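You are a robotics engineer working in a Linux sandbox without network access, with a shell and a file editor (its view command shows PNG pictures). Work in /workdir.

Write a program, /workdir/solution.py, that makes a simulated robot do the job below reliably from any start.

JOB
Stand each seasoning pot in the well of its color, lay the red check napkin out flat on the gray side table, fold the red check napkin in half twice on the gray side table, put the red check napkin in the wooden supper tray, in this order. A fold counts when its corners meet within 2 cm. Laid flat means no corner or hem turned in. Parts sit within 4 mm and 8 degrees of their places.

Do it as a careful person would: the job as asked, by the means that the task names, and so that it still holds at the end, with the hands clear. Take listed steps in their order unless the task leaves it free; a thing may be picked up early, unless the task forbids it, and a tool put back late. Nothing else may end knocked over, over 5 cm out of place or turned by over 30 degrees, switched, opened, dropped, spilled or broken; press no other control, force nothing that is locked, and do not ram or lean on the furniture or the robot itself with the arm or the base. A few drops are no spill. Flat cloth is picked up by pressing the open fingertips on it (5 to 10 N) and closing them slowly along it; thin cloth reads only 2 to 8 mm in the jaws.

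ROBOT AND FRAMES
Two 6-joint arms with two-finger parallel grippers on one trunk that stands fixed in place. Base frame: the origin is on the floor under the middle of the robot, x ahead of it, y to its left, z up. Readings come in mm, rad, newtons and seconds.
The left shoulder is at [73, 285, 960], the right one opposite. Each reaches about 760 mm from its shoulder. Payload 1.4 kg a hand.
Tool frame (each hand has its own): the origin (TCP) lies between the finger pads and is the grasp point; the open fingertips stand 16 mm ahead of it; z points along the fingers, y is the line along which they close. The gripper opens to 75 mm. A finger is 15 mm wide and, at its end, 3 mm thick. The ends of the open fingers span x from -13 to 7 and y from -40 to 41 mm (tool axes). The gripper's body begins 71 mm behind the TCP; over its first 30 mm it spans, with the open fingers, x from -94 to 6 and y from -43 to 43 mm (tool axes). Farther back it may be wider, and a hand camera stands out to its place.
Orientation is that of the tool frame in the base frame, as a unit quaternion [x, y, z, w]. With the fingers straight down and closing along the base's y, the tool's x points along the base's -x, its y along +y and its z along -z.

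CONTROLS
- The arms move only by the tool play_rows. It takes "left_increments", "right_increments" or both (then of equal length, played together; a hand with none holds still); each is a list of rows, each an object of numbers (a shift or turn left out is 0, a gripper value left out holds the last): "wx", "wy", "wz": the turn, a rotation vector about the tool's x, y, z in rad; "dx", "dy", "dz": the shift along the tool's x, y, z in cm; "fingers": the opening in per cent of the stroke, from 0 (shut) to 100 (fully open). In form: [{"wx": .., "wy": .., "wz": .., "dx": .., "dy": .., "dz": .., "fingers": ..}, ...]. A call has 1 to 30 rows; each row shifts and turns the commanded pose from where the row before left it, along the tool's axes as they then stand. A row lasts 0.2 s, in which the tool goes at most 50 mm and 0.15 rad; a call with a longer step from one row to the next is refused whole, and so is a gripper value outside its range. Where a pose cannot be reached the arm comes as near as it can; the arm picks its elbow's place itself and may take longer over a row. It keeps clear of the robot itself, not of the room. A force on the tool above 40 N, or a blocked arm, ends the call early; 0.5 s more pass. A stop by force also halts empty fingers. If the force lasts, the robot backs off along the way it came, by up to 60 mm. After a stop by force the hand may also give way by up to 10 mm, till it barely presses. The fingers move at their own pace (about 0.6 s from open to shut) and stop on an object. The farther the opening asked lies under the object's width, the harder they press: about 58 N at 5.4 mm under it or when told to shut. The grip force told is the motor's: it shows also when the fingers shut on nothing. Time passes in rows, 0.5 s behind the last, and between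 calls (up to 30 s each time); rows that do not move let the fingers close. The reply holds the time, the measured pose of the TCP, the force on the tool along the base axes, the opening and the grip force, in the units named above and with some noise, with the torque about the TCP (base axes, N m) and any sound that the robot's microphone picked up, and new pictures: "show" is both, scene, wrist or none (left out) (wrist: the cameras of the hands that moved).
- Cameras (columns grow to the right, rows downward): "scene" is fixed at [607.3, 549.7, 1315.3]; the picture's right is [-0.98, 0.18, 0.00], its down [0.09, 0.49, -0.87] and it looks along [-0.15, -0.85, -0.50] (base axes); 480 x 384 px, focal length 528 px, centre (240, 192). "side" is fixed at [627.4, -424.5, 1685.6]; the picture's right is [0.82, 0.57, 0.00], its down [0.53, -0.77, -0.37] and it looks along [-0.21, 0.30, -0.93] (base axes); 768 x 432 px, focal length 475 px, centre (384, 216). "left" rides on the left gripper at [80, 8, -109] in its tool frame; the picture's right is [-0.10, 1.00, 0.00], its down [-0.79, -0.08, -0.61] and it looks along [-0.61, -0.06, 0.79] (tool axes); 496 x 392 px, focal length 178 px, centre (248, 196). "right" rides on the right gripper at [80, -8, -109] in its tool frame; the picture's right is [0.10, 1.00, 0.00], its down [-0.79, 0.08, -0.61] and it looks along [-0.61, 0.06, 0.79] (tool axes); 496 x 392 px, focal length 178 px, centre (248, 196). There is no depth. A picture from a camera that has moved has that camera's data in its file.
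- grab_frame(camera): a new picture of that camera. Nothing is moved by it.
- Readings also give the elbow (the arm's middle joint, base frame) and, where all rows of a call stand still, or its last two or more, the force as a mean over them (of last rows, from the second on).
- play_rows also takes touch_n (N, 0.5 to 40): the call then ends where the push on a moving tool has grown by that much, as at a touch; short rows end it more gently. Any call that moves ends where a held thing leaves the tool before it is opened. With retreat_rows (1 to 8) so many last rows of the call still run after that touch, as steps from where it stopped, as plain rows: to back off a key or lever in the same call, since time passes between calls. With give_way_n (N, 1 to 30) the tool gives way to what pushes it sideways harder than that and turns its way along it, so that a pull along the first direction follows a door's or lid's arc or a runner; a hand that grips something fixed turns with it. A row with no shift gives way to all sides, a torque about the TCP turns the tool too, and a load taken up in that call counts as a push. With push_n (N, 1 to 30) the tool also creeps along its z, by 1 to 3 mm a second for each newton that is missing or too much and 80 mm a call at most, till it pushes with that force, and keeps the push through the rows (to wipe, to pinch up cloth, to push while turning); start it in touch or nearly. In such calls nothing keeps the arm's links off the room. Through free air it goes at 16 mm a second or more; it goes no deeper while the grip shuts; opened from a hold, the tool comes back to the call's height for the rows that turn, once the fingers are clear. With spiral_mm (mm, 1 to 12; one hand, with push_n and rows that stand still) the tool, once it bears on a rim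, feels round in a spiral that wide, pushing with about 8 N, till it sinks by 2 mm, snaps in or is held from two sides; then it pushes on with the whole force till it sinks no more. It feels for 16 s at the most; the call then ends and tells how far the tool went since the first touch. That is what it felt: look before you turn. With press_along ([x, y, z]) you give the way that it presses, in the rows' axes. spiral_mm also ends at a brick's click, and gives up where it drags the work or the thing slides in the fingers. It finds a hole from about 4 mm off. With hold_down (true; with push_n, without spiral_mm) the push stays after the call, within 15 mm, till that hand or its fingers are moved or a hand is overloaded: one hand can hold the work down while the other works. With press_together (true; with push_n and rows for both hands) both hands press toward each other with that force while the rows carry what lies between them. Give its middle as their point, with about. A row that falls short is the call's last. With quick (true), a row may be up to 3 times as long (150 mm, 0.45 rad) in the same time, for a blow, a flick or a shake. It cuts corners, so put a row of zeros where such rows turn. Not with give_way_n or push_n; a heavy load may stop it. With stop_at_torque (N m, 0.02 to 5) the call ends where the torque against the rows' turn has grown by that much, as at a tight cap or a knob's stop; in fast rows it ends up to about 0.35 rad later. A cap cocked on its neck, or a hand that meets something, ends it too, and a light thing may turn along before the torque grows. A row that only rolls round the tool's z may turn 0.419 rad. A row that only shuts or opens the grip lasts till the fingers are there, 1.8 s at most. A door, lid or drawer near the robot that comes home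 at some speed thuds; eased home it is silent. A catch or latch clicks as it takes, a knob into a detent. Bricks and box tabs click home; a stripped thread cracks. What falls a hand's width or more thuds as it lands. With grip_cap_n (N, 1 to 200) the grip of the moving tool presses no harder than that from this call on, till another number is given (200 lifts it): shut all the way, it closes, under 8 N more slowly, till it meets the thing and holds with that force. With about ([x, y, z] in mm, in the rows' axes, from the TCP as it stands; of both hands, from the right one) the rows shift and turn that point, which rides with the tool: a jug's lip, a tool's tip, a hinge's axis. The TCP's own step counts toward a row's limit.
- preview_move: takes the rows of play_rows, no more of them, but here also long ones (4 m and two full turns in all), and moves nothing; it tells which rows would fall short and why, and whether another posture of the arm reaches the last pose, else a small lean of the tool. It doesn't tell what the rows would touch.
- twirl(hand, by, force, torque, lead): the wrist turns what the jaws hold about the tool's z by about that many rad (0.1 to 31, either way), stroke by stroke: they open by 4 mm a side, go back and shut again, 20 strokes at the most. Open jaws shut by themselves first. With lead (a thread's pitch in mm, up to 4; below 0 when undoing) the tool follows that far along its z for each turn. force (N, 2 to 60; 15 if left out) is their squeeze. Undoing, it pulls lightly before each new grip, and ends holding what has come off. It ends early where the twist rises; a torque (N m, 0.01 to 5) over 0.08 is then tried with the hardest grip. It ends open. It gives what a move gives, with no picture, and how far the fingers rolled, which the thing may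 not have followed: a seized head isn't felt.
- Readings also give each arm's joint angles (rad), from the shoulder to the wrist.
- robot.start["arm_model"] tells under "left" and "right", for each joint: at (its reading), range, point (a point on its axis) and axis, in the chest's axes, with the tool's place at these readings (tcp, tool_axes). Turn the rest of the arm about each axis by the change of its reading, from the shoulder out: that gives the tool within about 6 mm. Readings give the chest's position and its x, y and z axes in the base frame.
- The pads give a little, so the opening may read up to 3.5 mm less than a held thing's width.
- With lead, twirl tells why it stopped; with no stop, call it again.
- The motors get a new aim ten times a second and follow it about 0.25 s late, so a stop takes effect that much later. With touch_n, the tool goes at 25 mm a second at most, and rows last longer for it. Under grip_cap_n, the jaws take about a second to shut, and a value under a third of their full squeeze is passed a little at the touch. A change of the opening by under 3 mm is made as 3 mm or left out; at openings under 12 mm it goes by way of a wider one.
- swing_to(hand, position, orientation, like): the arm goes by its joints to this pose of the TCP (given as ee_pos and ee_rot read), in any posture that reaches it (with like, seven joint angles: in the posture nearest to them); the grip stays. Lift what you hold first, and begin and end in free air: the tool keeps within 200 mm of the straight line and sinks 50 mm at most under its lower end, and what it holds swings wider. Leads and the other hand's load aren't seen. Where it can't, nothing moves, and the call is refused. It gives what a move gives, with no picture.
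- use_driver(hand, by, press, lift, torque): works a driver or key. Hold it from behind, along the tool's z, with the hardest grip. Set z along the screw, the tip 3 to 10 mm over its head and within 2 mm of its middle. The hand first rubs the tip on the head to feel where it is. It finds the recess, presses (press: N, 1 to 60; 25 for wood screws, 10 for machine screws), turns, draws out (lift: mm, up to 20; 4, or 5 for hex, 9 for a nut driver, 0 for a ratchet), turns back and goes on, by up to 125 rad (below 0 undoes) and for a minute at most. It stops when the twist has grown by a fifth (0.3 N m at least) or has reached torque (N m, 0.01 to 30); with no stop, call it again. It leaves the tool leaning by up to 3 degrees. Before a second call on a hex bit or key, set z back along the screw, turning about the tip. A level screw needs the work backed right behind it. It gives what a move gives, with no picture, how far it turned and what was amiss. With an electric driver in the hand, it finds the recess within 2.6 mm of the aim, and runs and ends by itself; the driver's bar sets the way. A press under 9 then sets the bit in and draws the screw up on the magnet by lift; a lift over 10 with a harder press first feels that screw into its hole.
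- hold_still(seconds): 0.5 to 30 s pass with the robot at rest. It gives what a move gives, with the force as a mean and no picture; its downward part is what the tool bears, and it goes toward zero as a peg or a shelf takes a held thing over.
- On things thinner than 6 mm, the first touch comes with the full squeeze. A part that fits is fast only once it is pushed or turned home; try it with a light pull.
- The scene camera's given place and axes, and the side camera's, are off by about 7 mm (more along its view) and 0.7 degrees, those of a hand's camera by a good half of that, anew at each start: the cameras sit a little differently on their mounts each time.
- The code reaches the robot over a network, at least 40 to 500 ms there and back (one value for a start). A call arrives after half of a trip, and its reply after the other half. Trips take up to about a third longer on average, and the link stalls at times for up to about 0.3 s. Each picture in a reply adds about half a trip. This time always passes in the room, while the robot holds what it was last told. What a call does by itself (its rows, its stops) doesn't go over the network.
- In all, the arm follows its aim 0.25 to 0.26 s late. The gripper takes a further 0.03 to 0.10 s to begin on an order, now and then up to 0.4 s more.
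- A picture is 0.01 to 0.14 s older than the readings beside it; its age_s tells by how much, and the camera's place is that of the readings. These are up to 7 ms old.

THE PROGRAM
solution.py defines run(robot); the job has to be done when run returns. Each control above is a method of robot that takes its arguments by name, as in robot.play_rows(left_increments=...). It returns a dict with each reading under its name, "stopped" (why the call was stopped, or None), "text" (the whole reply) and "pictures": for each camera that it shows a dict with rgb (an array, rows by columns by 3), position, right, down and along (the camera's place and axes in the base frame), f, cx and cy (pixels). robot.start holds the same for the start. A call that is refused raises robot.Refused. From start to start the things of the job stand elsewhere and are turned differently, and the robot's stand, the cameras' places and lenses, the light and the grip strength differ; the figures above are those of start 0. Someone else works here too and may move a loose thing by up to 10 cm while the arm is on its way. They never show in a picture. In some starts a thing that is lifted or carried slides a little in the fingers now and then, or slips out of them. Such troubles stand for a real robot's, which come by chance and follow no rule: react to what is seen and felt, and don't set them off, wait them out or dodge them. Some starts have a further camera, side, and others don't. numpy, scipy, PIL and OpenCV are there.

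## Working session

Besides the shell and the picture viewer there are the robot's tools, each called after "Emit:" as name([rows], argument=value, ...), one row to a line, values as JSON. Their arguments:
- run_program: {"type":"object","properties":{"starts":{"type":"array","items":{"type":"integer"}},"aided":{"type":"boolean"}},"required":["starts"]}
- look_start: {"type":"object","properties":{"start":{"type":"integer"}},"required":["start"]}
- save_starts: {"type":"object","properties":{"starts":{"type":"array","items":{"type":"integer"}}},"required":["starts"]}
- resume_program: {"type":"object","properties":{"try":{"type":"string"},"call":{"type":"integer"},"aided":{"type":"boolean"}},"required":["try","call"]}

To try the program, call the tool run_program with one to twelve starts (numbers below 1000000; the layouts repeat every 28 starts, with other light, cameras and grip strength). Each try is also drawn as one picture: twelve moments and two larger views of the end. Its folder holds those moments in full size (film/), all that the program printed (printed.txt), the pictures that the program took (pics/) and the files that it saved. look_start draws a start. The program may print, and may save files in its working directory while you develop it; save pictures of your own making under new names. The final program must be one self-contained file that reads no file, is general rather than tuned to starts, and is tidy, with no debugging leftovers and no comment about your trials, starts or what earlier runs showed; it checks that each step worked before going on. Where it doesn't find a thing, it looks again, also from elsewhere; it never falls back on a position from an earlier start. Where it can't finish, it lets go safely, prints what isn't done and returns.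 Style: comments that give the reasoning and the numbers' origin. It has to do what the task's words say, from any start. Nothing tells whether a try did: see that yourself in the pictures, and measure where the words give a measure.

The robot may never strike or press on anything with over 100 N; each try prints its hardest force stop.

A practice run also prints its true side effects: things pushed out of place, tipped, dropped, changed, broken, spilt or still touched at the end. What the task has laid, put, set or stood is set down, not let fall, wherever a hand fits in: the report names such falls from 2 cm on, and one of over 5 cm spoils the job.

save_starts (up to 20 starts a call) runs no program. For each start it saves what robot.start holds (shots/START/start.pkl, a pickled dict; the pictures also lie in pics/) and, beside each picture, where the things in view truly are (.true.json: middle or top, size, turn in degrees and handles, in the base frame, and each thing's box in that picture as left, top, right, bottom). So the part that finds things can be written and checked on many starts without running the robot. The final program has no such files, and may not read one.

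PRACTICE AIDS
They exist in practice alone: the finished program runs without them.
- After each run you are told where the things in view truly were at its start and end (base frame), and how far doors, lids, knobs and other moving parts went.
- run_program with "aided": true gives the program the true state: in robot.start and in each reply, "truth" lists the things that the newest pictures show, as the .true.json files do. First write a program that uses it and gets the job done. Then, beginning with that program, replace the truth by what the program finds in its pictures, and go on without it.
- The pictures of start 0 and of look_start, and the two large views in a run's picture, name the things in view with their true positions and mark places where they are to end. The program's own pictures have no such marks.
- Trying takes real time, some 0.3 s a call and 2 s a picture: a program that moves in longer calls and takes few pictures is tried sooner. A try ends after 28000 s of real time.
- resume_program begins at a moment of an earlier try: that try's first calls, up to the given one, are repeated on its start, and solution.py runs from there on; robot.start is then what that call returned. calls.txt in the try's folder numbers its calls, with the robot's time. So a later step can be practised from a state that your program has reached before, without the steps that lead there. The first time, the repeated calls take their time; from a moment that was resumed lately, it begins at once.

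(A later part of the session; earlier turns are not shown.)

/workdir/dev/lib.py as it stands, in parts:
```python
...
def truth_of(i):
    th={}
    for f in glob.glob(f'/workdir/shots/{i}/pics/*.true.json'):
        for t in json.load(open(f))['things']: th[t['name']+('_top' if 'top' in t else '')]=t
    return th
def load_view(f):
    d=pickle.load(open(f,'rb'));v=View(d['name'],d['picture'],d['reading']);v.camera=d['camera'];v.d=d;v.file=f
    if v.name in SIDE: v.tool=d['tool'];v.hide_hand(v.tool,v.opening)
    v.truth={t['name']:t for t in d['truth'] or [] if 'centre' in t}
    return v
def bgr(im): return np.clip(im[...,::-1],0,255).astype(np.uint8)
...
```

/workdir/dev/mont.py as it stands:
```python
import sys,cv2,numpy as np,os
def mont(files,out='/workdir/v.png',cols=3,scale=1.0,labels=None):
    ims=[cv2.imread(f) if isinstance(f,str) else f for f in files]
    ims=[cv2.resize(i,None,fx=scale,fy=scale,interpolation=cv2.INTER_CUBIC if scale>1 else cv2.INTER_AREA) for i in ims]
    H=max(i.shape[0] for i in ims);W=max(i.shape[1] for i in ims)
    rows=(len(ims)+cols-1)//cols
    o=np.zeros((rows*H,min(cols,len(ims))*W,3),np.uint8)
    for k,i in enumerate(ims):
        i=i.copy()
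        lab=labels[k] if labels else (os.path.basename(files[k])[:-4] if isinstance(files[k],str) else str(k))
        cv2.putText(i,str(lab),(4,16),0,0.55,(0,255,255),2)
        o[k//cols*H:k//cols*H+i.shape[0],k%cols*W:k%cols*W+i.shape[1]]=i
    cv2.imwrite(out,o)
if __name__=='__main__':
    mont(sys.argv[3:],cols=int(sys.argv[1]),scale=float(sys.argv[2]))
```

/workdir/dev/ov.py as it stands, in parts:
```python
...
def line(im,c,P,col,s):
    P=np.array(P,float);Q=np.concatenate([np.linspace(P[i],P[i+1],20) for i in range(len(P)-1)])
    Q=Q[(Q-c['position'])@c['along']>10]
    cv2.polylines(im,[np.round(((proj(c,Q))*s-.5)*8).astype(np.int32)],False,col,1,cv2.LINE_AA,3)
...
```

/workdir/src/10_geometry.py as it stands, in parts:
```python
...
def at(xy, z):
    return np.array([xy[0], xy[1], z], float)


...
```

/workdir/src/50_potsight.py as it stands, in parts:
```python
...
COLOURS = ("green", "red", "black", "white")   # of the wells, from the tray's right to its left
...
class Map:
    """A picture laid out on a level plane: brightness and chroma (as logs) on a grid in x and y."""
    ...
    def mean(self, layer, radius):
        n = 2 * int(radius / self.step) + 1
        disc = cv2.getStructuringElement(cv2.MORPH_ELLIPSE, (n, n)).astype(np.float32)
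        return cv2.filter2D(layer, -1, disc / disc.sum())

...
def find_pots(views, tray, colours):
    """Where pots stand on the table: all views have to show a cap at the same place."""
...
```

Emit:
run_program(starts=[0,3,5,7,12,16,17,20,24,25], aided=true)

```text
start 0: the program ran to its end; ended at 50 s after 36 calls; force stops 0; side effects: none; picture: runs/015_start0/film.png
truly, at the start (base frame, mm): white seasoning pot middle [400.0, -352.0, 768.0], turned -81.0 degrees; black seasoning pot middle [431.0, -206.0, 768.0], turned -16.0 degrees; red seasoning pot middle [360.0, -457.0, 768.0], turned -40.0 degrees; green seasoning pot middle [460.0, -122.0, 768.0], turned 116.0 degrees; red check napkin middle [564.0, -43.0, 760.0], its own corners [[528.0, -45.0, 751.0], [586.0, -106.0, 741.0], [626.0, -69.0, 741.0], [582.0, 73.0, 742.0]], 19% lying open; gray side table top [535.0, 65.0, 740.0], turned -90.0 degrees; wooden supper tray top [607.0, -380.0, 745.0], turned -90.0 degrees; piston ring middle [470.0, 170.0, 744.0], turned -90.0 degrees; hand wheel middle [397.0, 285.0, 747.0], turned -90.0 degrees; roll of ground lamb middle [560.0, 167.0, 777.0], turned -90.0 degrees; piston middle [475.0, 255.0, 757.0], turned -90.0 degrees; wooden supper tray middle [580.0, -380.0, 752.0], turned -90.0 degrees; small ceramic coaster middle [560.0, 167.0, 743.0], turned 0.0 degrees; stuffer barrel middle [560.0, 249.0, 782.0], turned -90.0 degrees; stuffing nozzle middle [400.0, 382.0, 750.0], turned 0.0 degrees
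truly, at the end (base frame, mm): white seasoning pot middle [400.0, -352.0, 768.0], turned -81.0 degrees; black seasoning pot middle [431.0, -206.0, 768.0], turned -16.0 degrees; red seasoning pot middle [360.0, -457.0, 768.0], turned -40.0 degrees; green seasoning pot middle [460.0, -122.0, 768.0], turned 116.0 degrees; red check napkin middle [564.0, -43.0, 760.0], its own corners [[528.0, -45.0, 751.0], [586.0, -106.0, 741.0], [626.0, -69.0, 741.0], [582.0, 73.0, 742.0]], 19% lying open; gray side table top [535.0, 65.0, 740.0], turned -90.0 degrees; wooden supper tray top [607.0, -380.0, 745.0], turned -90.0 degrees; hand wheel middle [397.0, 285.0, 747.0], turned -90.0 degrees; stuffing nozzle middle [400.0, 382.0, 750.0], turned 0.0 degrees; spindle middle [405.0, 490.0, 784.0], turned 0.0 degrees; spindle holder middle [405.0, 490.0, 755.0], turned -90.0 degrees; piston middle [475.0, 255.0, 757.0], turned -90.0 degrees; brass nut middle [383.0, 557.0, 747.0], turned 0.0 degrees; piston ring middle [470.0, 170.0, 744.0], turned -90.0 degrees; stuffer base middle [523.0, 385.0, 820.0], turned -90.0 degrees; stuffer barrel middle [560.0, 249.0, 782.0], turned -90.0 degrees
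[ 584.6 -380.    -0. ] 49.6

start 3: the program ran to its end; ended at 45 s after 36 calls; force stops 0; side effects: none; picture: runs/015_start3/film.png
truly, at the start (base frame, mm): white seasoning pot middle [364.0, -115.0, 768.0], turned 25.0 degrees; black seasoning pot middle [348.0, -172.0, 768.0], turned -169.0 degrees; red seasoning pot middle [343.0, -420.0, 768.0], turned -83.0 degrees; green seasoning pot middle [334.0, -265.0, 768.0], turned 175.0 degrees; red check napkin middle [453.0, 10.0, 762.0], its own corners [[399.0, 4.0, 741.0], [447.0, -70.0, 741.0], [501.0, -39.0, 755.0], [434.0, 132.0, 741.0]], 19% lying open; gray side table top [485.0, 115.0, 740.0], turned -90.0 degrees; wooden supper tray top [557.0, -330.0, 745.0], turned -90.0 degrees; piston ring middle [420.0, 220.0, 744.0], turned -90.0 degrees; wooden supper tray middle [530.0, -330.0, 752.0], turned -90.0 degrees; roll of ground lamb middle [510.0, 217.0, 777.0], turned -90.0 degrees; hand wheel middle [347.0, 335.0, 747.0], turned -90.0 degrees; piston middle [425.0, 305.0, 757.0], turned -90.0 degrees; small ceramic coaster middle [510.0, 217.0, 743.0], turned 0.0 degrees; stuffer barrel middle [510.0, 299.0, 782.0], turned -90.0 degrees; stuffing nozzle middle [350.0, 432.0, 750.0], turned 0.0 degrees
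truly, at the end (base frame, mm): white seasoning pot middle [364.0, -115.0, 768.0], turned 25.0 degrees; black seasoning pot middle [348.0, -172.0, 768.0], turned -169.0 degrees; red seasoning pot middle [343.0, -420.0, 768.0], turned -83.0 degrees; green seasoning pot middle [334.0, -265.0, 768.0], turned 175.0 degrees; red check napkin middle [453.0, 10.0, 762.0], its own corners [[399.0, 4.0, 741.0], [447.0, -70.0, 741.0], [501.0, -39.0, 755.0], [434.0, 132.0, 741.0]], 19% lying open; gray side table top [485.0, 115.0, 740.0], turned -90.0 degrees; wooden supper tray top [557.0, -330.0, 745.0], turned -90.0 degrees; hand wheel middle [347.0, 335.0, 747.0], turned -90.0 degrees; stuffing nozzle middle [350.0, 432.0, 750.0], turned 0.0 degrees; piston middle [425.0, 305.0, 757.0], turned -90.0 degrees; piston ring middle [420.0, 220.0, 744.0], turned -90.0 degrees; stuffer barrel middle [510.0, 299.0, 782.0], turned -90.0 degrees; stuffer base middle [473.0, 435.0, 820.0], turned -90.0 degrees; roll of ground lamb middle [510.0, 217.0, 777.0], turned -90.0 degrees; wooden supper tray middle [530.0, -330.0, 752.0], turned -90.0 degrees; small ceramic coaster middle [510.0, 217.0, 743.0], turned 0.0 degrees
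[ 533.7 -332.    -0. ] 45.3

start 5: the program ran to its end; ended at 44 s after 36 calls; force stops 0; side effects: none; picture: runs/015_start5/film.png
truly, at the start (base frame, mm): white seasoning pot middle [345.0, -388.0, 768.0], turned -59.0 degrees; black seasoning pot middle [333.0, -273.0, 768.0], turned 123.0 degrees; red seasoning pot middle [313.0, -474.0, 768.0], turned 106.0 degrees; green seasoning pot middle [343.0, -176.0, 768.0], turned 4.0 degrees; red check napkin middle [476.0, -38.0, 759.0], its own corners [[421.0, -47.0, 745.0], [481.0, -111.0, 741.0], [541.0, -50.0, 766.0], [486.0, 98.0, 741.0]], 23% lying open; gray side table top [485.0, 65.0, 740.0], turned -90.0 degrees; wooden supper tray top [557.0, -380.0, 745.0], turned -90.0 degrees; piston ring middle [420.0, 170.0, 744.0], turned -90.0 degrees; wooden supper tray middle [530.0, -380.0, 752.0], turned -90.0 degrees; roll of ground lamb middle [510.0, 167.0, 777.0], turned -90.0 degrees; small ceramic coaster middle [510.0, 167.0, 743.0], turned 0.0 degrees; hand wheel middle [347.0, 285.0, 747.0], turned -90.0 degrees; piston middle [425.0, 255.0, 757.0], turned -90.0 degrees; stuffer barrel middle [510.0, 249.0, 782.0], turned -90.0 degrees
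truly, at the end (base frame, mm): white seasoning pot middle [345.0, -388.0, 768.0], turned -59.0 degrees; black seasoning pot middle [333.0, -273.0, 768.0], turned 123.0 degrees; red seasoning pot middle [313.0, -474.0, 768.0], turned 106.0 degrees; green seasoning pot middle [343.0, -176.0, 768.0], turned 4.0 degrees; red check napkin middle [476.0, -38.0, 759.0], its own corners [[421.0, -47.0, 745.0], [481.0, -111.0, 741.0], [541.0, -50.0, 766.0], [486.0, 98.0, 741.0]], 23% lying open; gray side table top [485.0, 65.0, 740.0], turned -90.0 degrees; wooden supper tray top [557.0, -380.0, 745.0], turned -90.0 degrees; hand wheel middle [347.0, 285.0, 747.0], turned -90.0 degrees; stuffing nozzle middle [350.0, 382.0, 750.0], turned 0.0 degrees; spindle middle [355.0, 490.0, 784.0], turned 0.0 degrees; piston middle [425.0, 255.0, 757.0], turned -90.0 degrees; spindle holder middle [355.0, 490.0, 755.0], turned -90.0 degrees; piston ring middle [420.0, 170.0, 744.0], turned -90.0 degrees; stuffer base middle [473.0, 385.0, 820.0], turned -90.0 degrees; brass nut middle [333.0, 557.0, 747.0], turned 0.0 degrees; stuffer barrel middle [510.0, 249.0, 782.0], turned -90.0 degrees
[ 531.3 -379.    -0. ] 43.9

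start 7: the program ran to its end; ended at 51 s after 36 calls; force stops 0; side effects: none; picture: runs/015_start7/film.png
truly, at the start (base frame, mm): white seasoning pot middle [454.0, -269.0, 768.0], turned -70.0 degrees; black seasoning pot middle [349.0, -370.0, 768.0], turned -85.0 degrees; red seasoning pot middle [324.0, -436.0, 768.0], turned -49.0 degrees; green seasoning pot middle [292.0, -379.0, 768.0], turned 1.0 degrees; red check napkin middle [510.0, -151.0, 763.0], its own corners [[446.0, -130.0, 741.0], [469.0, -227.0, 741.0], [569.0, -169.0, 741.0], [537.0, -32.0, 741.0]], 22% lying open; gray side table top [485.0, 15.0, 740.0], turned -90.0 degrees; wooden supper tray top [557.0, -430.0, 745.0], turned -90.0 degrees; piston ring middle [420.0, 120.0, 744.0], turned -90.0 degrees; roll of ground lamb middle [510.0, 117.0, 777.0], turned -90.0 degrees; wooden supper tray middle [530.0, -430.0, 752.0], turned -90.0 degrees; hand wheel middle [347.0, 235.0, 747.0], turned -90.0 degrees; piston middle [425.0, 205.0, 757.0], turned -90.0 degrees; small ceramic coaster middle [510.0, 117.0, 743.0], turned 0.0 degrees; stuffer barrel middle [510.0, 199.0, 782.0], turned -90.0 degrees; stuffing nozzle middle [350.0, 332.0, 750.0], turned 0.0 degrees; stuffer base middle [473.0, 335.0, 820.0], turned -90.0 degrees
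truly, at the end (base frame, mm): white seasoning pot middle [454.0, -269.0, 768.0], turned -70.0 degrees; black seasoning pot middle [349.0, -370.0, 768.0], turned -85.0 degrees; red seasoning pot middle [324.0, -436.0, 768.0], turned -49.0 degrees; green seasoning pot middle [292.0, -379.0, 768.0], turned 1.0 degrees; red check napkin middle [510.0, -151.0, 763.0], its own corners [[446.0, -130.0, 741.0], [469.0, -227.0, 741.0], [569.0, -169.0, 741.0], [537.0, -32.0, 741.0]], 22% lying open; gray side table top [485.0, 15.0, 740.0], turned -90.0 degrees; wooden supper tray top [557.0, -430.0, 745.0], turned -90.0 degrees; stuffing nozzle middle [350.0, 332.0, 750.0], turned 0.0 degrees; spindle middle [355.0, 440.0, 784.0], turned 0.0 degrees; hand wheel middle [347.0, 235.0, 747.0], turned -90.0 degrees; spindle holder middle [355.0, 440.0, 755.0], turned -90.0 degrees; piston middle [425.0, 205.0, 757.0], turned -90.0 degrees; stuffer base middle [473.0, 335.0, 820.0], turned -90.0 degrees; piston ring middle [420.0, 120.0, 744.0], turned -90.0 degrees; stuffer barrel middle [510.0, 199.0, 782.0], turned -90.0 degrees; crossbar middle [443.0, 510.0, 746.0], turned -90.0 degrees
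[ 533.9 -431.5   -0. ] 50.8

start 12: the program ran to its end; ended at 56 s after 36 calls; force stops 0; side effects: none; picture: runs/015_start12/film.png
truly, at the start (base frame, mm): white seasoning pot middle [349.0, -391.0, 768.0], turned -94.0 degrees; black seasoning pot middle [328.0, -209.0, 768.0], turned -130.0 degrees; red seasoning pot middle [304.0, -453.0, 768.0], turned -83.0 degrees; green seasoning pot middle [472.0, -209.0, 768.0], turned 67.0 degrees; red check napkin middle [472.0, -63.0, 762.0], its own corners [[417.0, -82.0, 745.0], [471.0, -143.0, 741.0], [514.0, -113.0, 741.0], [456.0, 76.0, 753.0]], 21% lying open; gray side table top [485.0, 65.0, 740.0], turned -90.0 degrees; wooden supper tray top [557.0, -380.0, 745.0], turned -90.0 degrees; piston ring middle [420.0, 170.0, 744.0], turned -90.0 degrees; roll of ground lamb middle [510.0, 167.0, 777.0], turned -90.0 degrees; wooden supper tray middle [530.0, -380.0, 752.0], turned -90.0 degrees; small ceramic coaster middle [510.0, 167.0, 743.0], turned 0.0 degrees; piston middle [425.0, 255.0, 757.0], turned -90.0 degrees; hand wheel middle [347.0, 285.0, 747.0], turned -90.0 degrees; stuffer barrel middle [510.0, 249.0, 782.0], turned -90.0 degrees; stuffing nozzle middle [350.0, 382.0, 750.0], turned 0.0 degrees
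truly, at the end (base frame, mm): white seasoning pot middle [349.0, -391.0, 768.0], turned -94.0 degrees; black seasoning pot middle [328.0, -209.0, 768.0], turned -130.0 degrees; red seasoning pot middle [304.0, -453.0, 768.0], turned -83.0 degrees; green seasoning pot middle [472.0, -209.0, 768.0], turned 67.0 degrees; red check napkin middle [472.0, -63.0, 762.0], its own corners [[417.0, -82.0, 745.0], [471.0, -143.0, 741.0], [514.0, -113.0, 741.0], [456.0, 76.0, 753.0]], 21% lying open; gray side table top [485.0, 65.0, 740.0], turned -90.0 degrees; wooden supper tray top [557.0, -380.0, 745.0], turned -90.0 degrees; hand wheel middle [347.0, 285.0, 747.0], turned -90.0 degrees; stuffing nozzle middle [350.0, 382.0, 750.0], turned 0.0 degrees; spindle middle [355.0, 490.0, 784.0], turned 0.0 degrees; spindle holder middle [355.0, 490.0, 755.0], turned -90.0 degrees; piston middle [425.0, 255.0, 757.0], turned -90.0 degrees; piston ring middle [420.0, 170.0, 744.0], turned -90.0 degrees; stuffer base middle [473.0, 385.0, 820.0], turned -90.0 degrees; brass nut middle [333.0, 557.0, 747.0], turned 0.0 degrees; stuffer barrel middle [510.0, 249.0, 782.0], turned -90.0 degrees
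[ 535.6 -384.4   -0. ] 56.3

start 16: the program ran to its end; ended at 49 s after 36 calls; force stops 0; side effects: none; picture: runs/015_start16/film.png
truly, at the start (base frame, mm): white seasoning pot middle [383.0, -109.0, 768.0], turned -37.0 degrees; black seasoning pot middle [422.0, -188.0, 768.0], turned -86.0 degrees; red seasoning pot middle [392.0, -364.0, 768.0], turned 177.0 degrees; green seasoning pot middle [448.0, -104.0, 768.0], turned 101.0 degrees; red check napkin middle [566.0, -22.0, 763.0], its own corners [[518.0, -10.0, 741.0], [530.0, -112.0, 741.0], [640.0, -59.0, 743.0], [567.0, 106.0, 741.0]], 24% lying open; gray side table top [535.0, 65.0, 740.0], turned -90.0 degrees; wooden supper tray top [607.0, -380.0, 745.0], turned -90.0 degrees; piston ring middle [470.0, 170.0, 744.0], turned -90.0 degrees; wooden supper tray middle [580.0, -380.0, 752.0], turned -90.0 degrees; hand wheel middle [397.0, 285.0, 747.0], turned -90.0 degrees; roll of ground lamb middle [560.0, 167.0, 777.0], turned -90.0 degrees; piston middle [475.0, 255.0, 757.0], turned -90.0 degrees; small ceramic coaster middle [560.0, 167.0, 743.0], turned 0.0 degrees; stuffer barrel middle [560.0, 249.0, 782.0], turned -90.0 degrees; stuffing nozzle middle [400.0, 382.0, 750.0], turned 0.0 degrees
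truly, at the end (base frame, mm): white seasoning pot middle [383.0, -109.0, 768.0], turned -37.0 degrees; black seasoning pot middle [422.0, -188.0, 768.0], turned -86.0 degrees; red seasoning pot middle [392.0, -364.0, 768.0], turned 177.0 degrees; green seasoning pot middle [448.0, -104.0, 768.0], turned 101.0 degrees; red check napkin middle [566.0, -22.0, 763.0], its own corners [[518.0, -10.0, 741.0], [530.0, -112.0, 741.0], [640.0, -59.0, 743.0], [567.0, 106.0, 741.0]], 24% lying open; gray side table top [535.0, 65.0, 740.0], turned -90.0 degrees; wooden supper tray top [607.0, -380.0, 745.0], turned -90.0 degrees; hand wheel middle [397.0, 285.0, 747.0], turned -90.0 degrees; stuffing nozzle middle [400.0, 382.0, 750.0], turned 0.0 degrees; spindle middle [405.0, 490.0, 784.0], turned 0.0 degrees; spindle holder middle [405.0, 490.0, 755.0], turned -90.0 degrees; piston middle [475.0, 255.0, 757.0], turned -90.0 degrees; brass nut middle [383.0, 557.0, 747.0], turned 0.0 degrees; piston ring middle [470.0, 170.0, 744.0], turned -90.0 degrees; stuffer base middle [523.0, 385.0, 820.0], turned -90.0 degrees; stuffer barrel middle [560.0, 249.0, 782.0], turned -90.0 degrees
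[ 582.4 -382.9   -0. ] 48.5

start 17: the program ran to its end; ended at 45 s after 36 calls; force stops 0; side effects: none; picture: runs/015_start17/film.png
truly, at the start (base frame, mm): white seasoning pot middle [335.0, -164.0, 768.0], turned 78.0 degrees; black seasoning pot middle [528.0, -96.0, 768.0], turned 51.0 degrees; red seasoning pot middle [334.0, -434.0, 768.0], turned -141.0 degrees; green seasoning pot middle [418.0, -123.0, 768.0], turned 46.0 degrees; red check napkin middle [478.0, -26.0, 761.0], its own corners [[426.0, -61.0, 744.0], [496.0, -100.0, 741.0], [535.0, -21.0, 771.0], [420.0, 79.0, 741.0]], 18% lying open; gray side table top [485.0, 115.0, 740.0], turned -90.0 degrees; wooden supper tray top [557.0, -330.0, 745.0], turned -90.0 degrees; piston ring middle [420.0, 220.0, 744.0], turned -90.0 degrees; wooden supper tray middle [530.0, -330.0, 752.0], turned -90.0 degrees; roll of ground lamb middle [510.0, 217.0, 777.0], turned -90.0 degrees; hand wheel middle [347.0, 335.0, 747.0], turned -90.0 degrees; small ceramic coaster middle [510.0, 217.0, 743.0], turned 0.0 degrees; piston middle [425.0, 305.0, 757.0], turned -90.0 degrees; stuffer barrel middle [510.0, 299.0, 782.0], turned -90.0 degrees
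truly, at the end (base frame, mm): white seasoning pot middle [335.0, -164.0, 768.0], turned 78.0 degrees; black seasoning pot middle [528.0, -96.0, 768.0], turned 51.0 degrees; red seasoning pot middle [334.0, -434.0, 768.0], turned -141.0 degrees; green seasoning pot middle [418.0, -123.0, 768.0], turned 46.0 degrees; red check napkin middle [478.0, -26.0, 761.0], its own corners [[426.0, -61.0, 744.0], [496.0, -100.0, 741.0], [535.0, -21.0, 771.0], [420.0, 79.0, 741.0]], 18% lying open; gray side table top [485.0, 115.0, 740.0], turned -90.0 degrees; wooden supper tray top [557.0, -330.0, 745.0], turned -90.0 degrees; hand wheel middle [347.0, 335.0, 747.0], turned -90.0 degrees; stuffing nozzle middle [350.0, 432.0, 750.0], turned 0.0 degrees; piston middle [425.0, 305.0, 757.0], turned -90.0 degrees; spindle middle [355.0, 540.0, 784.0], turned 0.0 degrees; piston ring middle [420.0, 220.0, 744.0], turned -90.0 degrees; spindle holder middle [355.0, 540.0, 755.0], turned -90.0 degrees; stuffer barrel middle [510.0, 299.0, 782.0], turned -90.0 degrees; stuffer base middle [473.0, 435.0, 820.0], turned -90.0 degrees; roll of ground lamb middle [510.0, 217.0, 777.0], turned -90.0 degrees
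[ 534.2 -330.9   -0. ] 44.8

start 20: the program ran to its end; ended at 60 s after 36 calls; force stops 0; side effects: none; picture: runs/015_start20/film.png
truly, at the start (base frame, mm): white seasoning pot middle [345.0, -383.0, 768.0], turned -35.0 degrees; black seasoning pot middle [334.0, -261.0, 768.0], turned 86.0 degrees; red seasoning pot middle [322.0, -493.0, 768.0], turned -101.0 degrees; green seasoning pot middle [498.0, -214.0, 768.0], turned 179.0 degrees; red check napkin middle [474.0, -35.0, 758.0], its own corners [[436.0, -28.0, 741.0], [456.0, -106.0, 742.0], [519.0, -99.0, 741.0], [502.0, 94.0, 741.0]], 21% lying open; gray side table top [485.0, 65.0, 740.0], turned -90.0 degrees; wooden supper tray top [557.0, -380.0, 745.0], turned -90.0 degrees; wooden supper tray middle [530.0, -380.0, 752.0], turned -90.0 degrees; piston ring middle [420.0, 170.0, 744.0], turned -90.0 degrees; roll of ground lamb middle [510.0, 167.0, 777.0], turned -90.0 degrees; small ceramic coaster middle [510.0, 167.0, 743.0], turned 0.0 degrees; piston middle [425.0, 255.0, 757.0], turned -90.0 degrees; hand wheel middle [347.0, 285.0, 747.0], turned -90.0 degrees; stuffer barrel middle [510.0, 249.0, 782.0], turned -90.0 degrees
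truly, at the end (base frame, mm): white seasoning pot middle [345.0, -383.0, 768.0], turned -35.0 degrees; black seasoning pot middle [334.0, -261.0, 768.0], turned 86.0 degrees; red seasoning pot middle [322.0, -493.0, 768.0], turned -101.0 degrees; green seasoning pot middle [498.0, -214.0, 768.0], turned 179.0 degrees; red check napkin middle [474.0, -35.0, 758.0], its own corners [[436.0, -28.0, 741.0], [456.0, -106.0, 742.0], [519.0, -99.0, 741.0], [502.0, 94.0, 741.0]], 21% lying open; gray side table top [485.0, 65.0, 740.0], turned -90.0 degrees; wooden supper tray top [557.0, -380.0, 745.0], turned -90.0 degrees; hand wheel middle [347.0, 285.0, 747.0], turned -90.0 degrees; piston middle [425.0, 255.0, 757.0], turned -90.0 degrees; piston ring middle [420.0, 170.0, 744.0], turned -90.0 degrees; stuffer base middle [473.0, 385.0, 820.0], turned -90.0 degrees; stuffer barrel middle [510.0, 249.0, 782.0], turned -90.0 degrees; wooden supper tray middle [530.0, -380.0, 752.0], turned -90.0 degrees; roll of ground lamb middle [510.0, 167.0, 777.0], turned -90.0 degrees; small ceramic coaster middle [510.0, 167.0, 743.0], turned 0.0 degrees; leaflet middle [629.0, 385.0, 887.0], turned -90.0 degrees
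[ 533.7 -382.4   -0. ] 59.5

start 24: the program ran to its end; ended at 54 s after 36 calls; force stops 0; side effects: none; picture: runs/015_start24/film.png
truly, at the start (base frame, mm): white seasoning pot middle [388.0, -359.0, 768.0], turned -174.0 degrees; black seasoning pot middle [417.0, -159.0, 768.0], turned 23.0 degrees; red seasoning pot middle [397.0, -442.0, 768.0], turned -106.0 degrees; green seasoning pot middle [351.0, -240.0, 768.0], turned 18.0 degrees; red check napkin middle [528.0, 26.0, 759.0], its own corners [[471.0, 19.0, 745.0], [530.0, -49.0, 741.0], [580.0, -23.0, 745.0], [505.0, 168.0, 742.0]], 23% lying open; gray side table top [535.0, 115.0, 740.0], turned -90.0 degrees; wooden supper tray top [607.0, -330.0, 745.0], turned -90.0 degrees; piston ring middle [470.0, 220.0, 744.0], turned -90.0 degrees; wooden supper tray middle [580.0, -330.0, 752.0], turned -90.0 degrees; hand wheel middle [397.0, 335.0, 747.0], turned -90.0 degrees; roll of ground lamb middle [560.0, 217.0, 777.0], turned -90.0 degrees; piston middle [475.0, 305.0, 757.0], turned -90.0 degrees; small ceramic coaster middle [560.0, 217.0, 743.0], turned 0.0 degrees; stuffer barrel middle [560.0, 299.0, 782.0], turned -90.0 degrees
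truly, at the end (base frame, mm): white seasoning pot middle [388.0, -359.0, 768.0], turned -174.0 degrees; black seasoning pot middle [417.0, -159.0, 768.0], turned 23.0 degrees; red seasoning pot middle [397.0, -442.0, 768.0], turned -106.0 degrees; green seasoning pot middle [351.0, -240.0, 768.0], turned 18.0 degrees; red check napkin middle [528.0, 26.0, 759.0], its own corners [[471.0, 19.0, 745.0], [530.0, -49.0, 741.0], [580.0, -23.0, 745.0], [505.0, 168.0, 742.0]], 23% lying open; gray side table top [535.0, 115.0, 740.0], turned -90.0 degrees; wooden supper tray top [607.0, -330.0, 745.0], turned -90.0 degrees; hand wheel middle [397.0, 335.0, 747.0], turned -90.0 degrees; stuffing nozzle middle [400.0, 432.0, 750.0], turned 0.0 degrees; piston middle [475.0, 305.0, 757.0], turned -90.0 degrees; spindle middle [405.0, 540.0, 784.0], turned 0.0 degrees; piston ring middle [470.0, 220.0, 744.0], turned -90.0 degrees; spindle holder middle [405.0, 540.0, 755.0], turned -90.0 degrees; stuffer barrel middle [560.0, 299.0, 782.0], turned -90.0 degrees; stuffer base middle [523.0, 435.0, 820.0], turned -90.0 degrees; brass nut middle [383.0, 607.0, 747.0], turned 0.0 degrees
[ 585.  -332.9    0. ] 53.7

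start 25: the program ran to its end; ended at 45 s after 36 calls; force stops 0; side effects: none; picture: runs/015_start25/film.png
truly, at the start (base frame, mm): white seasoning pot middle [426.0, -249.0, 768.0], turned 69.0 degrees; black seasoning pot middle [496.0, -282.0, 768.0], turned 70.0 degrees; red seasoning pot middle [380.0, -528.0, 768.0], turned 55.0 degrees; green seasoning pot middle [381.0, -435.0, 768.0], turned 83.0 degrees; red check napkin middle [549.0, -175.0, 759.0], its own corners [[499.0, -199.0, 746.0], [566.0, -252.0, 741.0], [621.0, -195.0, 741.0], [548.0, -50.0, 741.0]], 23% lying open; gray side table top [535.0, -35.0, 740.0], turned -90.0 degrees; wooden supper tray top [607.0, -480.0, 745.0], turned -90.0 degrees; piston ring middle [470.0, 70.0, 744.0], turned -90.0 degrees; hand wheel middle [397.0, 185.0, 747.0], turned -90.0 degrees; piston middle [475.0, 155.0, 757.0], turned -90.0 degrees; roll of ground lamb middle [560.0, 67.0, 777.0], turned -90.0 degrees; small ceramic coaster middle [560.0, 67.0, 743.0], turned 0.0 degrees; stuffer barrel middle [560.0, 149.0, 782.0], turned -90.0 degrees; stuffing nozzle middle [400.0, 282.0, 750.0], turned 0.0 degrees; wooden supper tray middle [580.0, -480.0, 752.0], turned -90.0 degrees; stuffer base middle [523.0, 285.0, 820.0], turned -90.0 degrees
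truly, at the end (base frame, mm): white seasoning pot middle [426.0, -249.0, 768.0], turned 69.0 degrees; black seasoning pot middle [496.0, -282.0, 768.0], turned 70.0 degrees; red seasoning pot middle [380.0, -528.0, 768.0], turned 55.0 degrees; green seasoning pot middle [381.0, -435.0, 768.0], turned 83.0 degrees; red check napkin middle [549.0, -175.0, 759.0], its own corners [[499.0, -199.0, 746.0], [566.0, -252.0, 741.0], [621.0, -195.0, 741.0], [548.0, -50.0, 741.0]], 23% lying open; gray side table top [535.0, -35.0, 740.0], turned -90.0 degrees; wooden supper tray top [607.0, -480.0, 745.0], turned -90.0 degrees; spindle middle [405.0, 390.0, 784.0], turned 0.0 degrees; stuffing nozzle middle [400.0, 282.0, 750.0], turned 0.0 degrees; spindle holder middle [405.0, 390.0, 755.0], turned -90.0 degrees; brass nut middle [383.0, 457.0, 747.0], turned 0.0 degrees; hand wheel middle [397.0, 185.0, 747.0], turned -90.0 degrees; stuffer base middle [523.0, 285.0, 820.0], turned -90.0 degrees; piston middle [475.0, 155.0, 757.0], turned -90.0 degrees; crossbar middle [493.0, 460.0, 746.0], turned -90.0 degrees; piston ring middle [470.0, 70.0, 744.0], turned -90.0 degrees
[ 584.2 -482.2    0. ] 45.0
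```

```bash
cd /workdir && cat > dev/t14.py <<'E'
from lib import *
import time
ims=[]
for r in sorted(glob.glob('runs/015_*')):
    fs=sorted(glob.glob(f'{r}/views/*.pkl'));V=[load_view(f) for f in fs]
    tray=V[10].d['tray'];n=int(r.split('start')[1]);T=truth_of(n)
    W=V[10:]
    t=time.time();F=find_pots(W,tray,COLOURS);print(n,len(W),end=' ')
    for c in COLOURS:
        s,xy=F[c+'_dbg'];tr=np.array(T[c+' seasoning pot']['centre']);d=np.linalg.norm(xy-tr[:2],axis=2);o=s*(d>25)
        print(c[0],(F.get(c,tr*0)[:2]-tr[:2]).round(),'%.2f/%.2f'%((s*(d<25)).max(),o.max()),(xy[np.unravel_index(o.argmax(),o.shape)]-tray[:2]).astype(int),end=' | ')
    print(round(time.time()-t,1))
    if n in (7,17): ims+=[bgr(v.image*1.2) for v in W]
mont(ims,cols=4,scale=.9)
E
python3 dev/t14.py
```

```text
0 6 g [4. 4.] 0.86/0.26 [-146  244] | r [3. 2.] 0.67/0.20 [-233  -52] | b [ 4. -1.] 0.69/0.62 [-86 505] | w [17. 37.] 0.75/0.71 [-32 370] | 1.0
12 6 g [ 8. -2.] 0.80/0.22 [-81 155] | r [ 4. -2.] 0.67/0.17 [-30 509] | b [ 7. -1.] 0.75/0.61 [-75 506] | w [7. 6.] 0.75/0.68 [-57 338] | 0.8
16 6 g [5. 0.] 0.86/0.23 [-156  267] | r [16. 25.] 0.75/0.72 [ 14 366] | b [ 28. -36.] 0.65/0.63 [-177   -8] | w [23.  9.] 0.75/0.77 [-54 318] | 0.8
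17 6 g [2. 1.] 0.80/0.20 [-140  199] | r [3. 1.] 0.67/0.56 [-56 346] | b [6. 3.] 0.82/0.53 [-176  -79] | w [37. 48.] 0.75/0.75 [-50 367] | 0.8
20 6 g [3. 2.] 0.83/0.24 [-44 194] | r [2. 0.] 0.67/0.25 [-227  -72] | b [22. 42.] 0.71/0.64 [-74 506] | w [3. 0.] 0.75/0.50 [-11 395] | 0.8
24 6 g [ 5. -3.] 0.75/0.15 [-154  -77] | r [ 4. -1.] 0.67/0.32 [-202  -71] | b [ 9. -4.] 0.73/0.58 [-178   75] | w [25. 52.] 0.75/0.71 [-58 309] | 0.9
25 6 g [ 3. -1.] 0.75/0.14 [-214   77] | r [ 3. -3.] 0.67/0.23 [-220  -24] | b [ 2. -0.] 0.79/0.64 [-175  -63] | w [1. 1.] 0.83/0.65 [-187  -15] | 0.8
3 6 g [ 3. -1.] 0.75/0.19 [-218   86] | r [ 1. -1.] 0.67/0.53 [-65 401] | b [4. 1.] 0.67/0.57 [-176   53] | w [3. 2.] 0.83/0.61 [-104  419] | 0.9
5 6 g [1. 2.] 0.75/0.24 [-206  184] | r [0. 2.] 0.67/0.49 [-44 328] | b [27. -5.] 0.62/0.58 [-77 508] | w [1. 2.] 0.75/0.54 [-68 286] | 0.8
7 6 g [8. 3.] 0.75/0.16 [-242   79] | r [5. 2.] 0.75/0.39 [  9 262] | b [104. 443.] 0.57/0.66 [-80 502] | w [36. 44.] 0.80/0.81 [ 27 304] | 0.8
```

View /workdir/v.png

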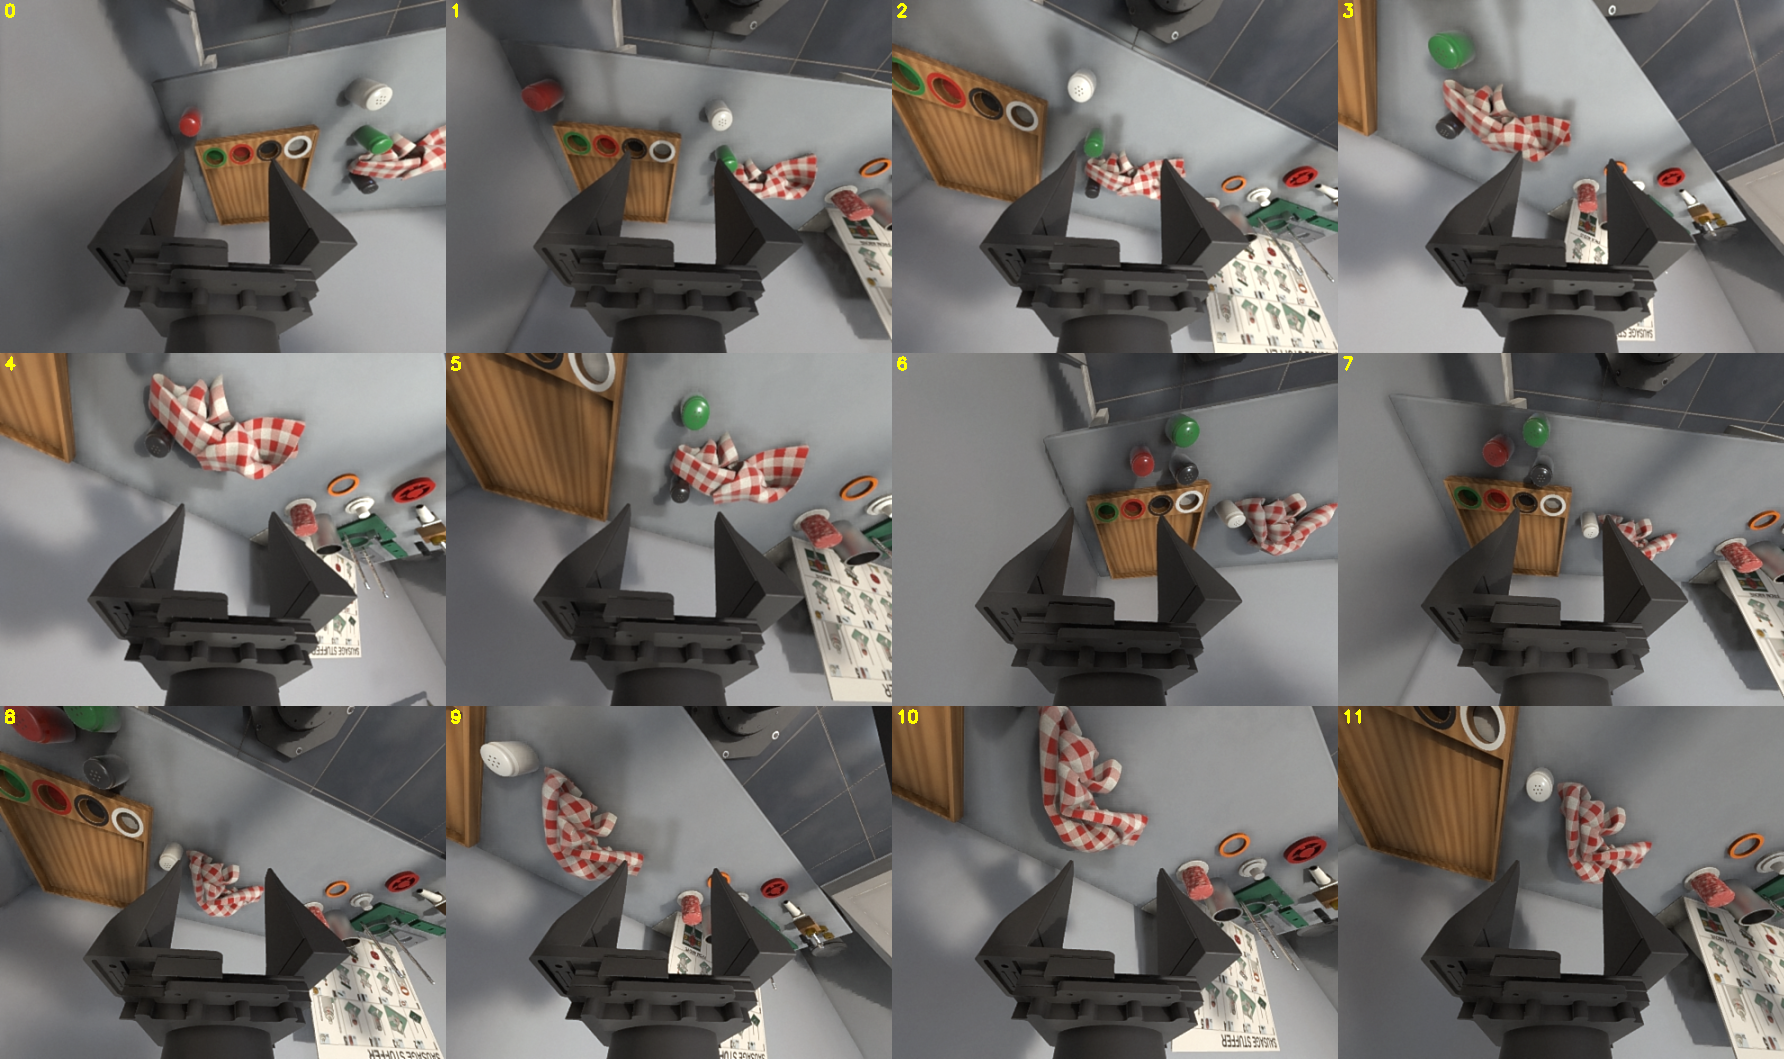

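```bash
cd /workdir && cat > dev/t15.py <<'E'
from lib import *
# cap statistics at the true places and at napkin places
rows={c:[] for c in COLOURS};ims=[]
for r in sorted(glob.glob('runs/015_*')):
    fs=sorted(glob.glob(f'{r}/views/*.pkl'));V=[load_view(f) for f in fs]
    n=int(r.split('start')[1]);T=truth_of(n);line=[]
    for c in COLOURS:
        g=at(np.array(T[c+' seasoning pot']['centre'])+[3,0,0],795)
        W=sorted(V[10:],key=lambda v:np.linalg.norm(v.camera[0]-g))
        k=0
        for v in W:
            m=Map(v,g-40,g+40,795,1.0)
            if m.seen[25:55,25:55].mean()<.95: continue
            if k<3: line.append(bgr(m.rgb*1.3));k+=1
            d=np.linalg.norm(m.xy-g[:2],axis=2);f=m.features[d<11];o=m.features[(d>22)&(d<30)&(m.seen>0)]
            tab=np.log(np.median(v.image.mean(2)[(v.free>0)]))
            rows[c].append([*np.median(f,0)-[tab,0,0],np.median(f[:,0])-np.median(o[:,0]),*f.std(0)])
        line+=[np.zeros((80,80,3),np.uint8)]*(3-k)
    ims.append(np.hstack(line))
for c in COLOURS: print(c,'\n',np.percentile(rows[c],[2,10,50,90,98],axis=0))
mont([np.vstack(ims)],cols=1,scale=1.4)
E
python3 dev/t15.py
```

```text
green 
 [[-0.5  -0.67  0.47 -0.53  0.03  0.07  0.05]
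 [-0.43 -0.64  0.48 -0.42  0.05  0.08  0.07]
 [-0.29 -0.59  0.54 -0.25  0.12  0.13  0.1 ]
 [-0.15 -0.54  0.56 -0.07  0.23  0.18  0.15]
 [-0.04 -0.52  0.58 -0.01  0.26  0.23  0.19]]
red 
 [[-0.63  0.77  0.07 -0.34  0.05  0.06  0.02]
 [-0.57  0.83  0.07 -0.21  0.06  0.07  0.02]
 [-0.49  1.    0.1  -0.01  0.1   0.15  0.03]
 [-0.19  1.09  0.14  0.19  0.19  0.19  0.04]
 [-0.1   1.1   0.15  0.21  0.21  0.23  0.05]]
black 
 [[-0.91  0.02  0.   -0.9   0.1   0.01  0.01]
 [-0.84  0.02  0.01 -0.82  0.12  0.01  0.01]
 [-0.68  0.03  0.02 -0.66  0.2   0.02  0.02]
 [-0.57  0.03  0.03 -0.43  0.35  0.03  0.03]
 [-0.47  0.04  0.04 -0.16  0.37  0.06  0.03]]
white 
 [[0.42 0.01 0.05 0.38 0.05 0.01 0.01]
 [0.52 0.01 0.05 0.48 0.06 0.01 0.01]
 [0.63 0.02 0.06 0.69 0.11 0.01 0.01]
 [0.83 0.03 0.07 0.88 0.3  0.01 0.03]
 [0.92 0.03 0.08 1.09 0.38 0.06 0.07]]
```

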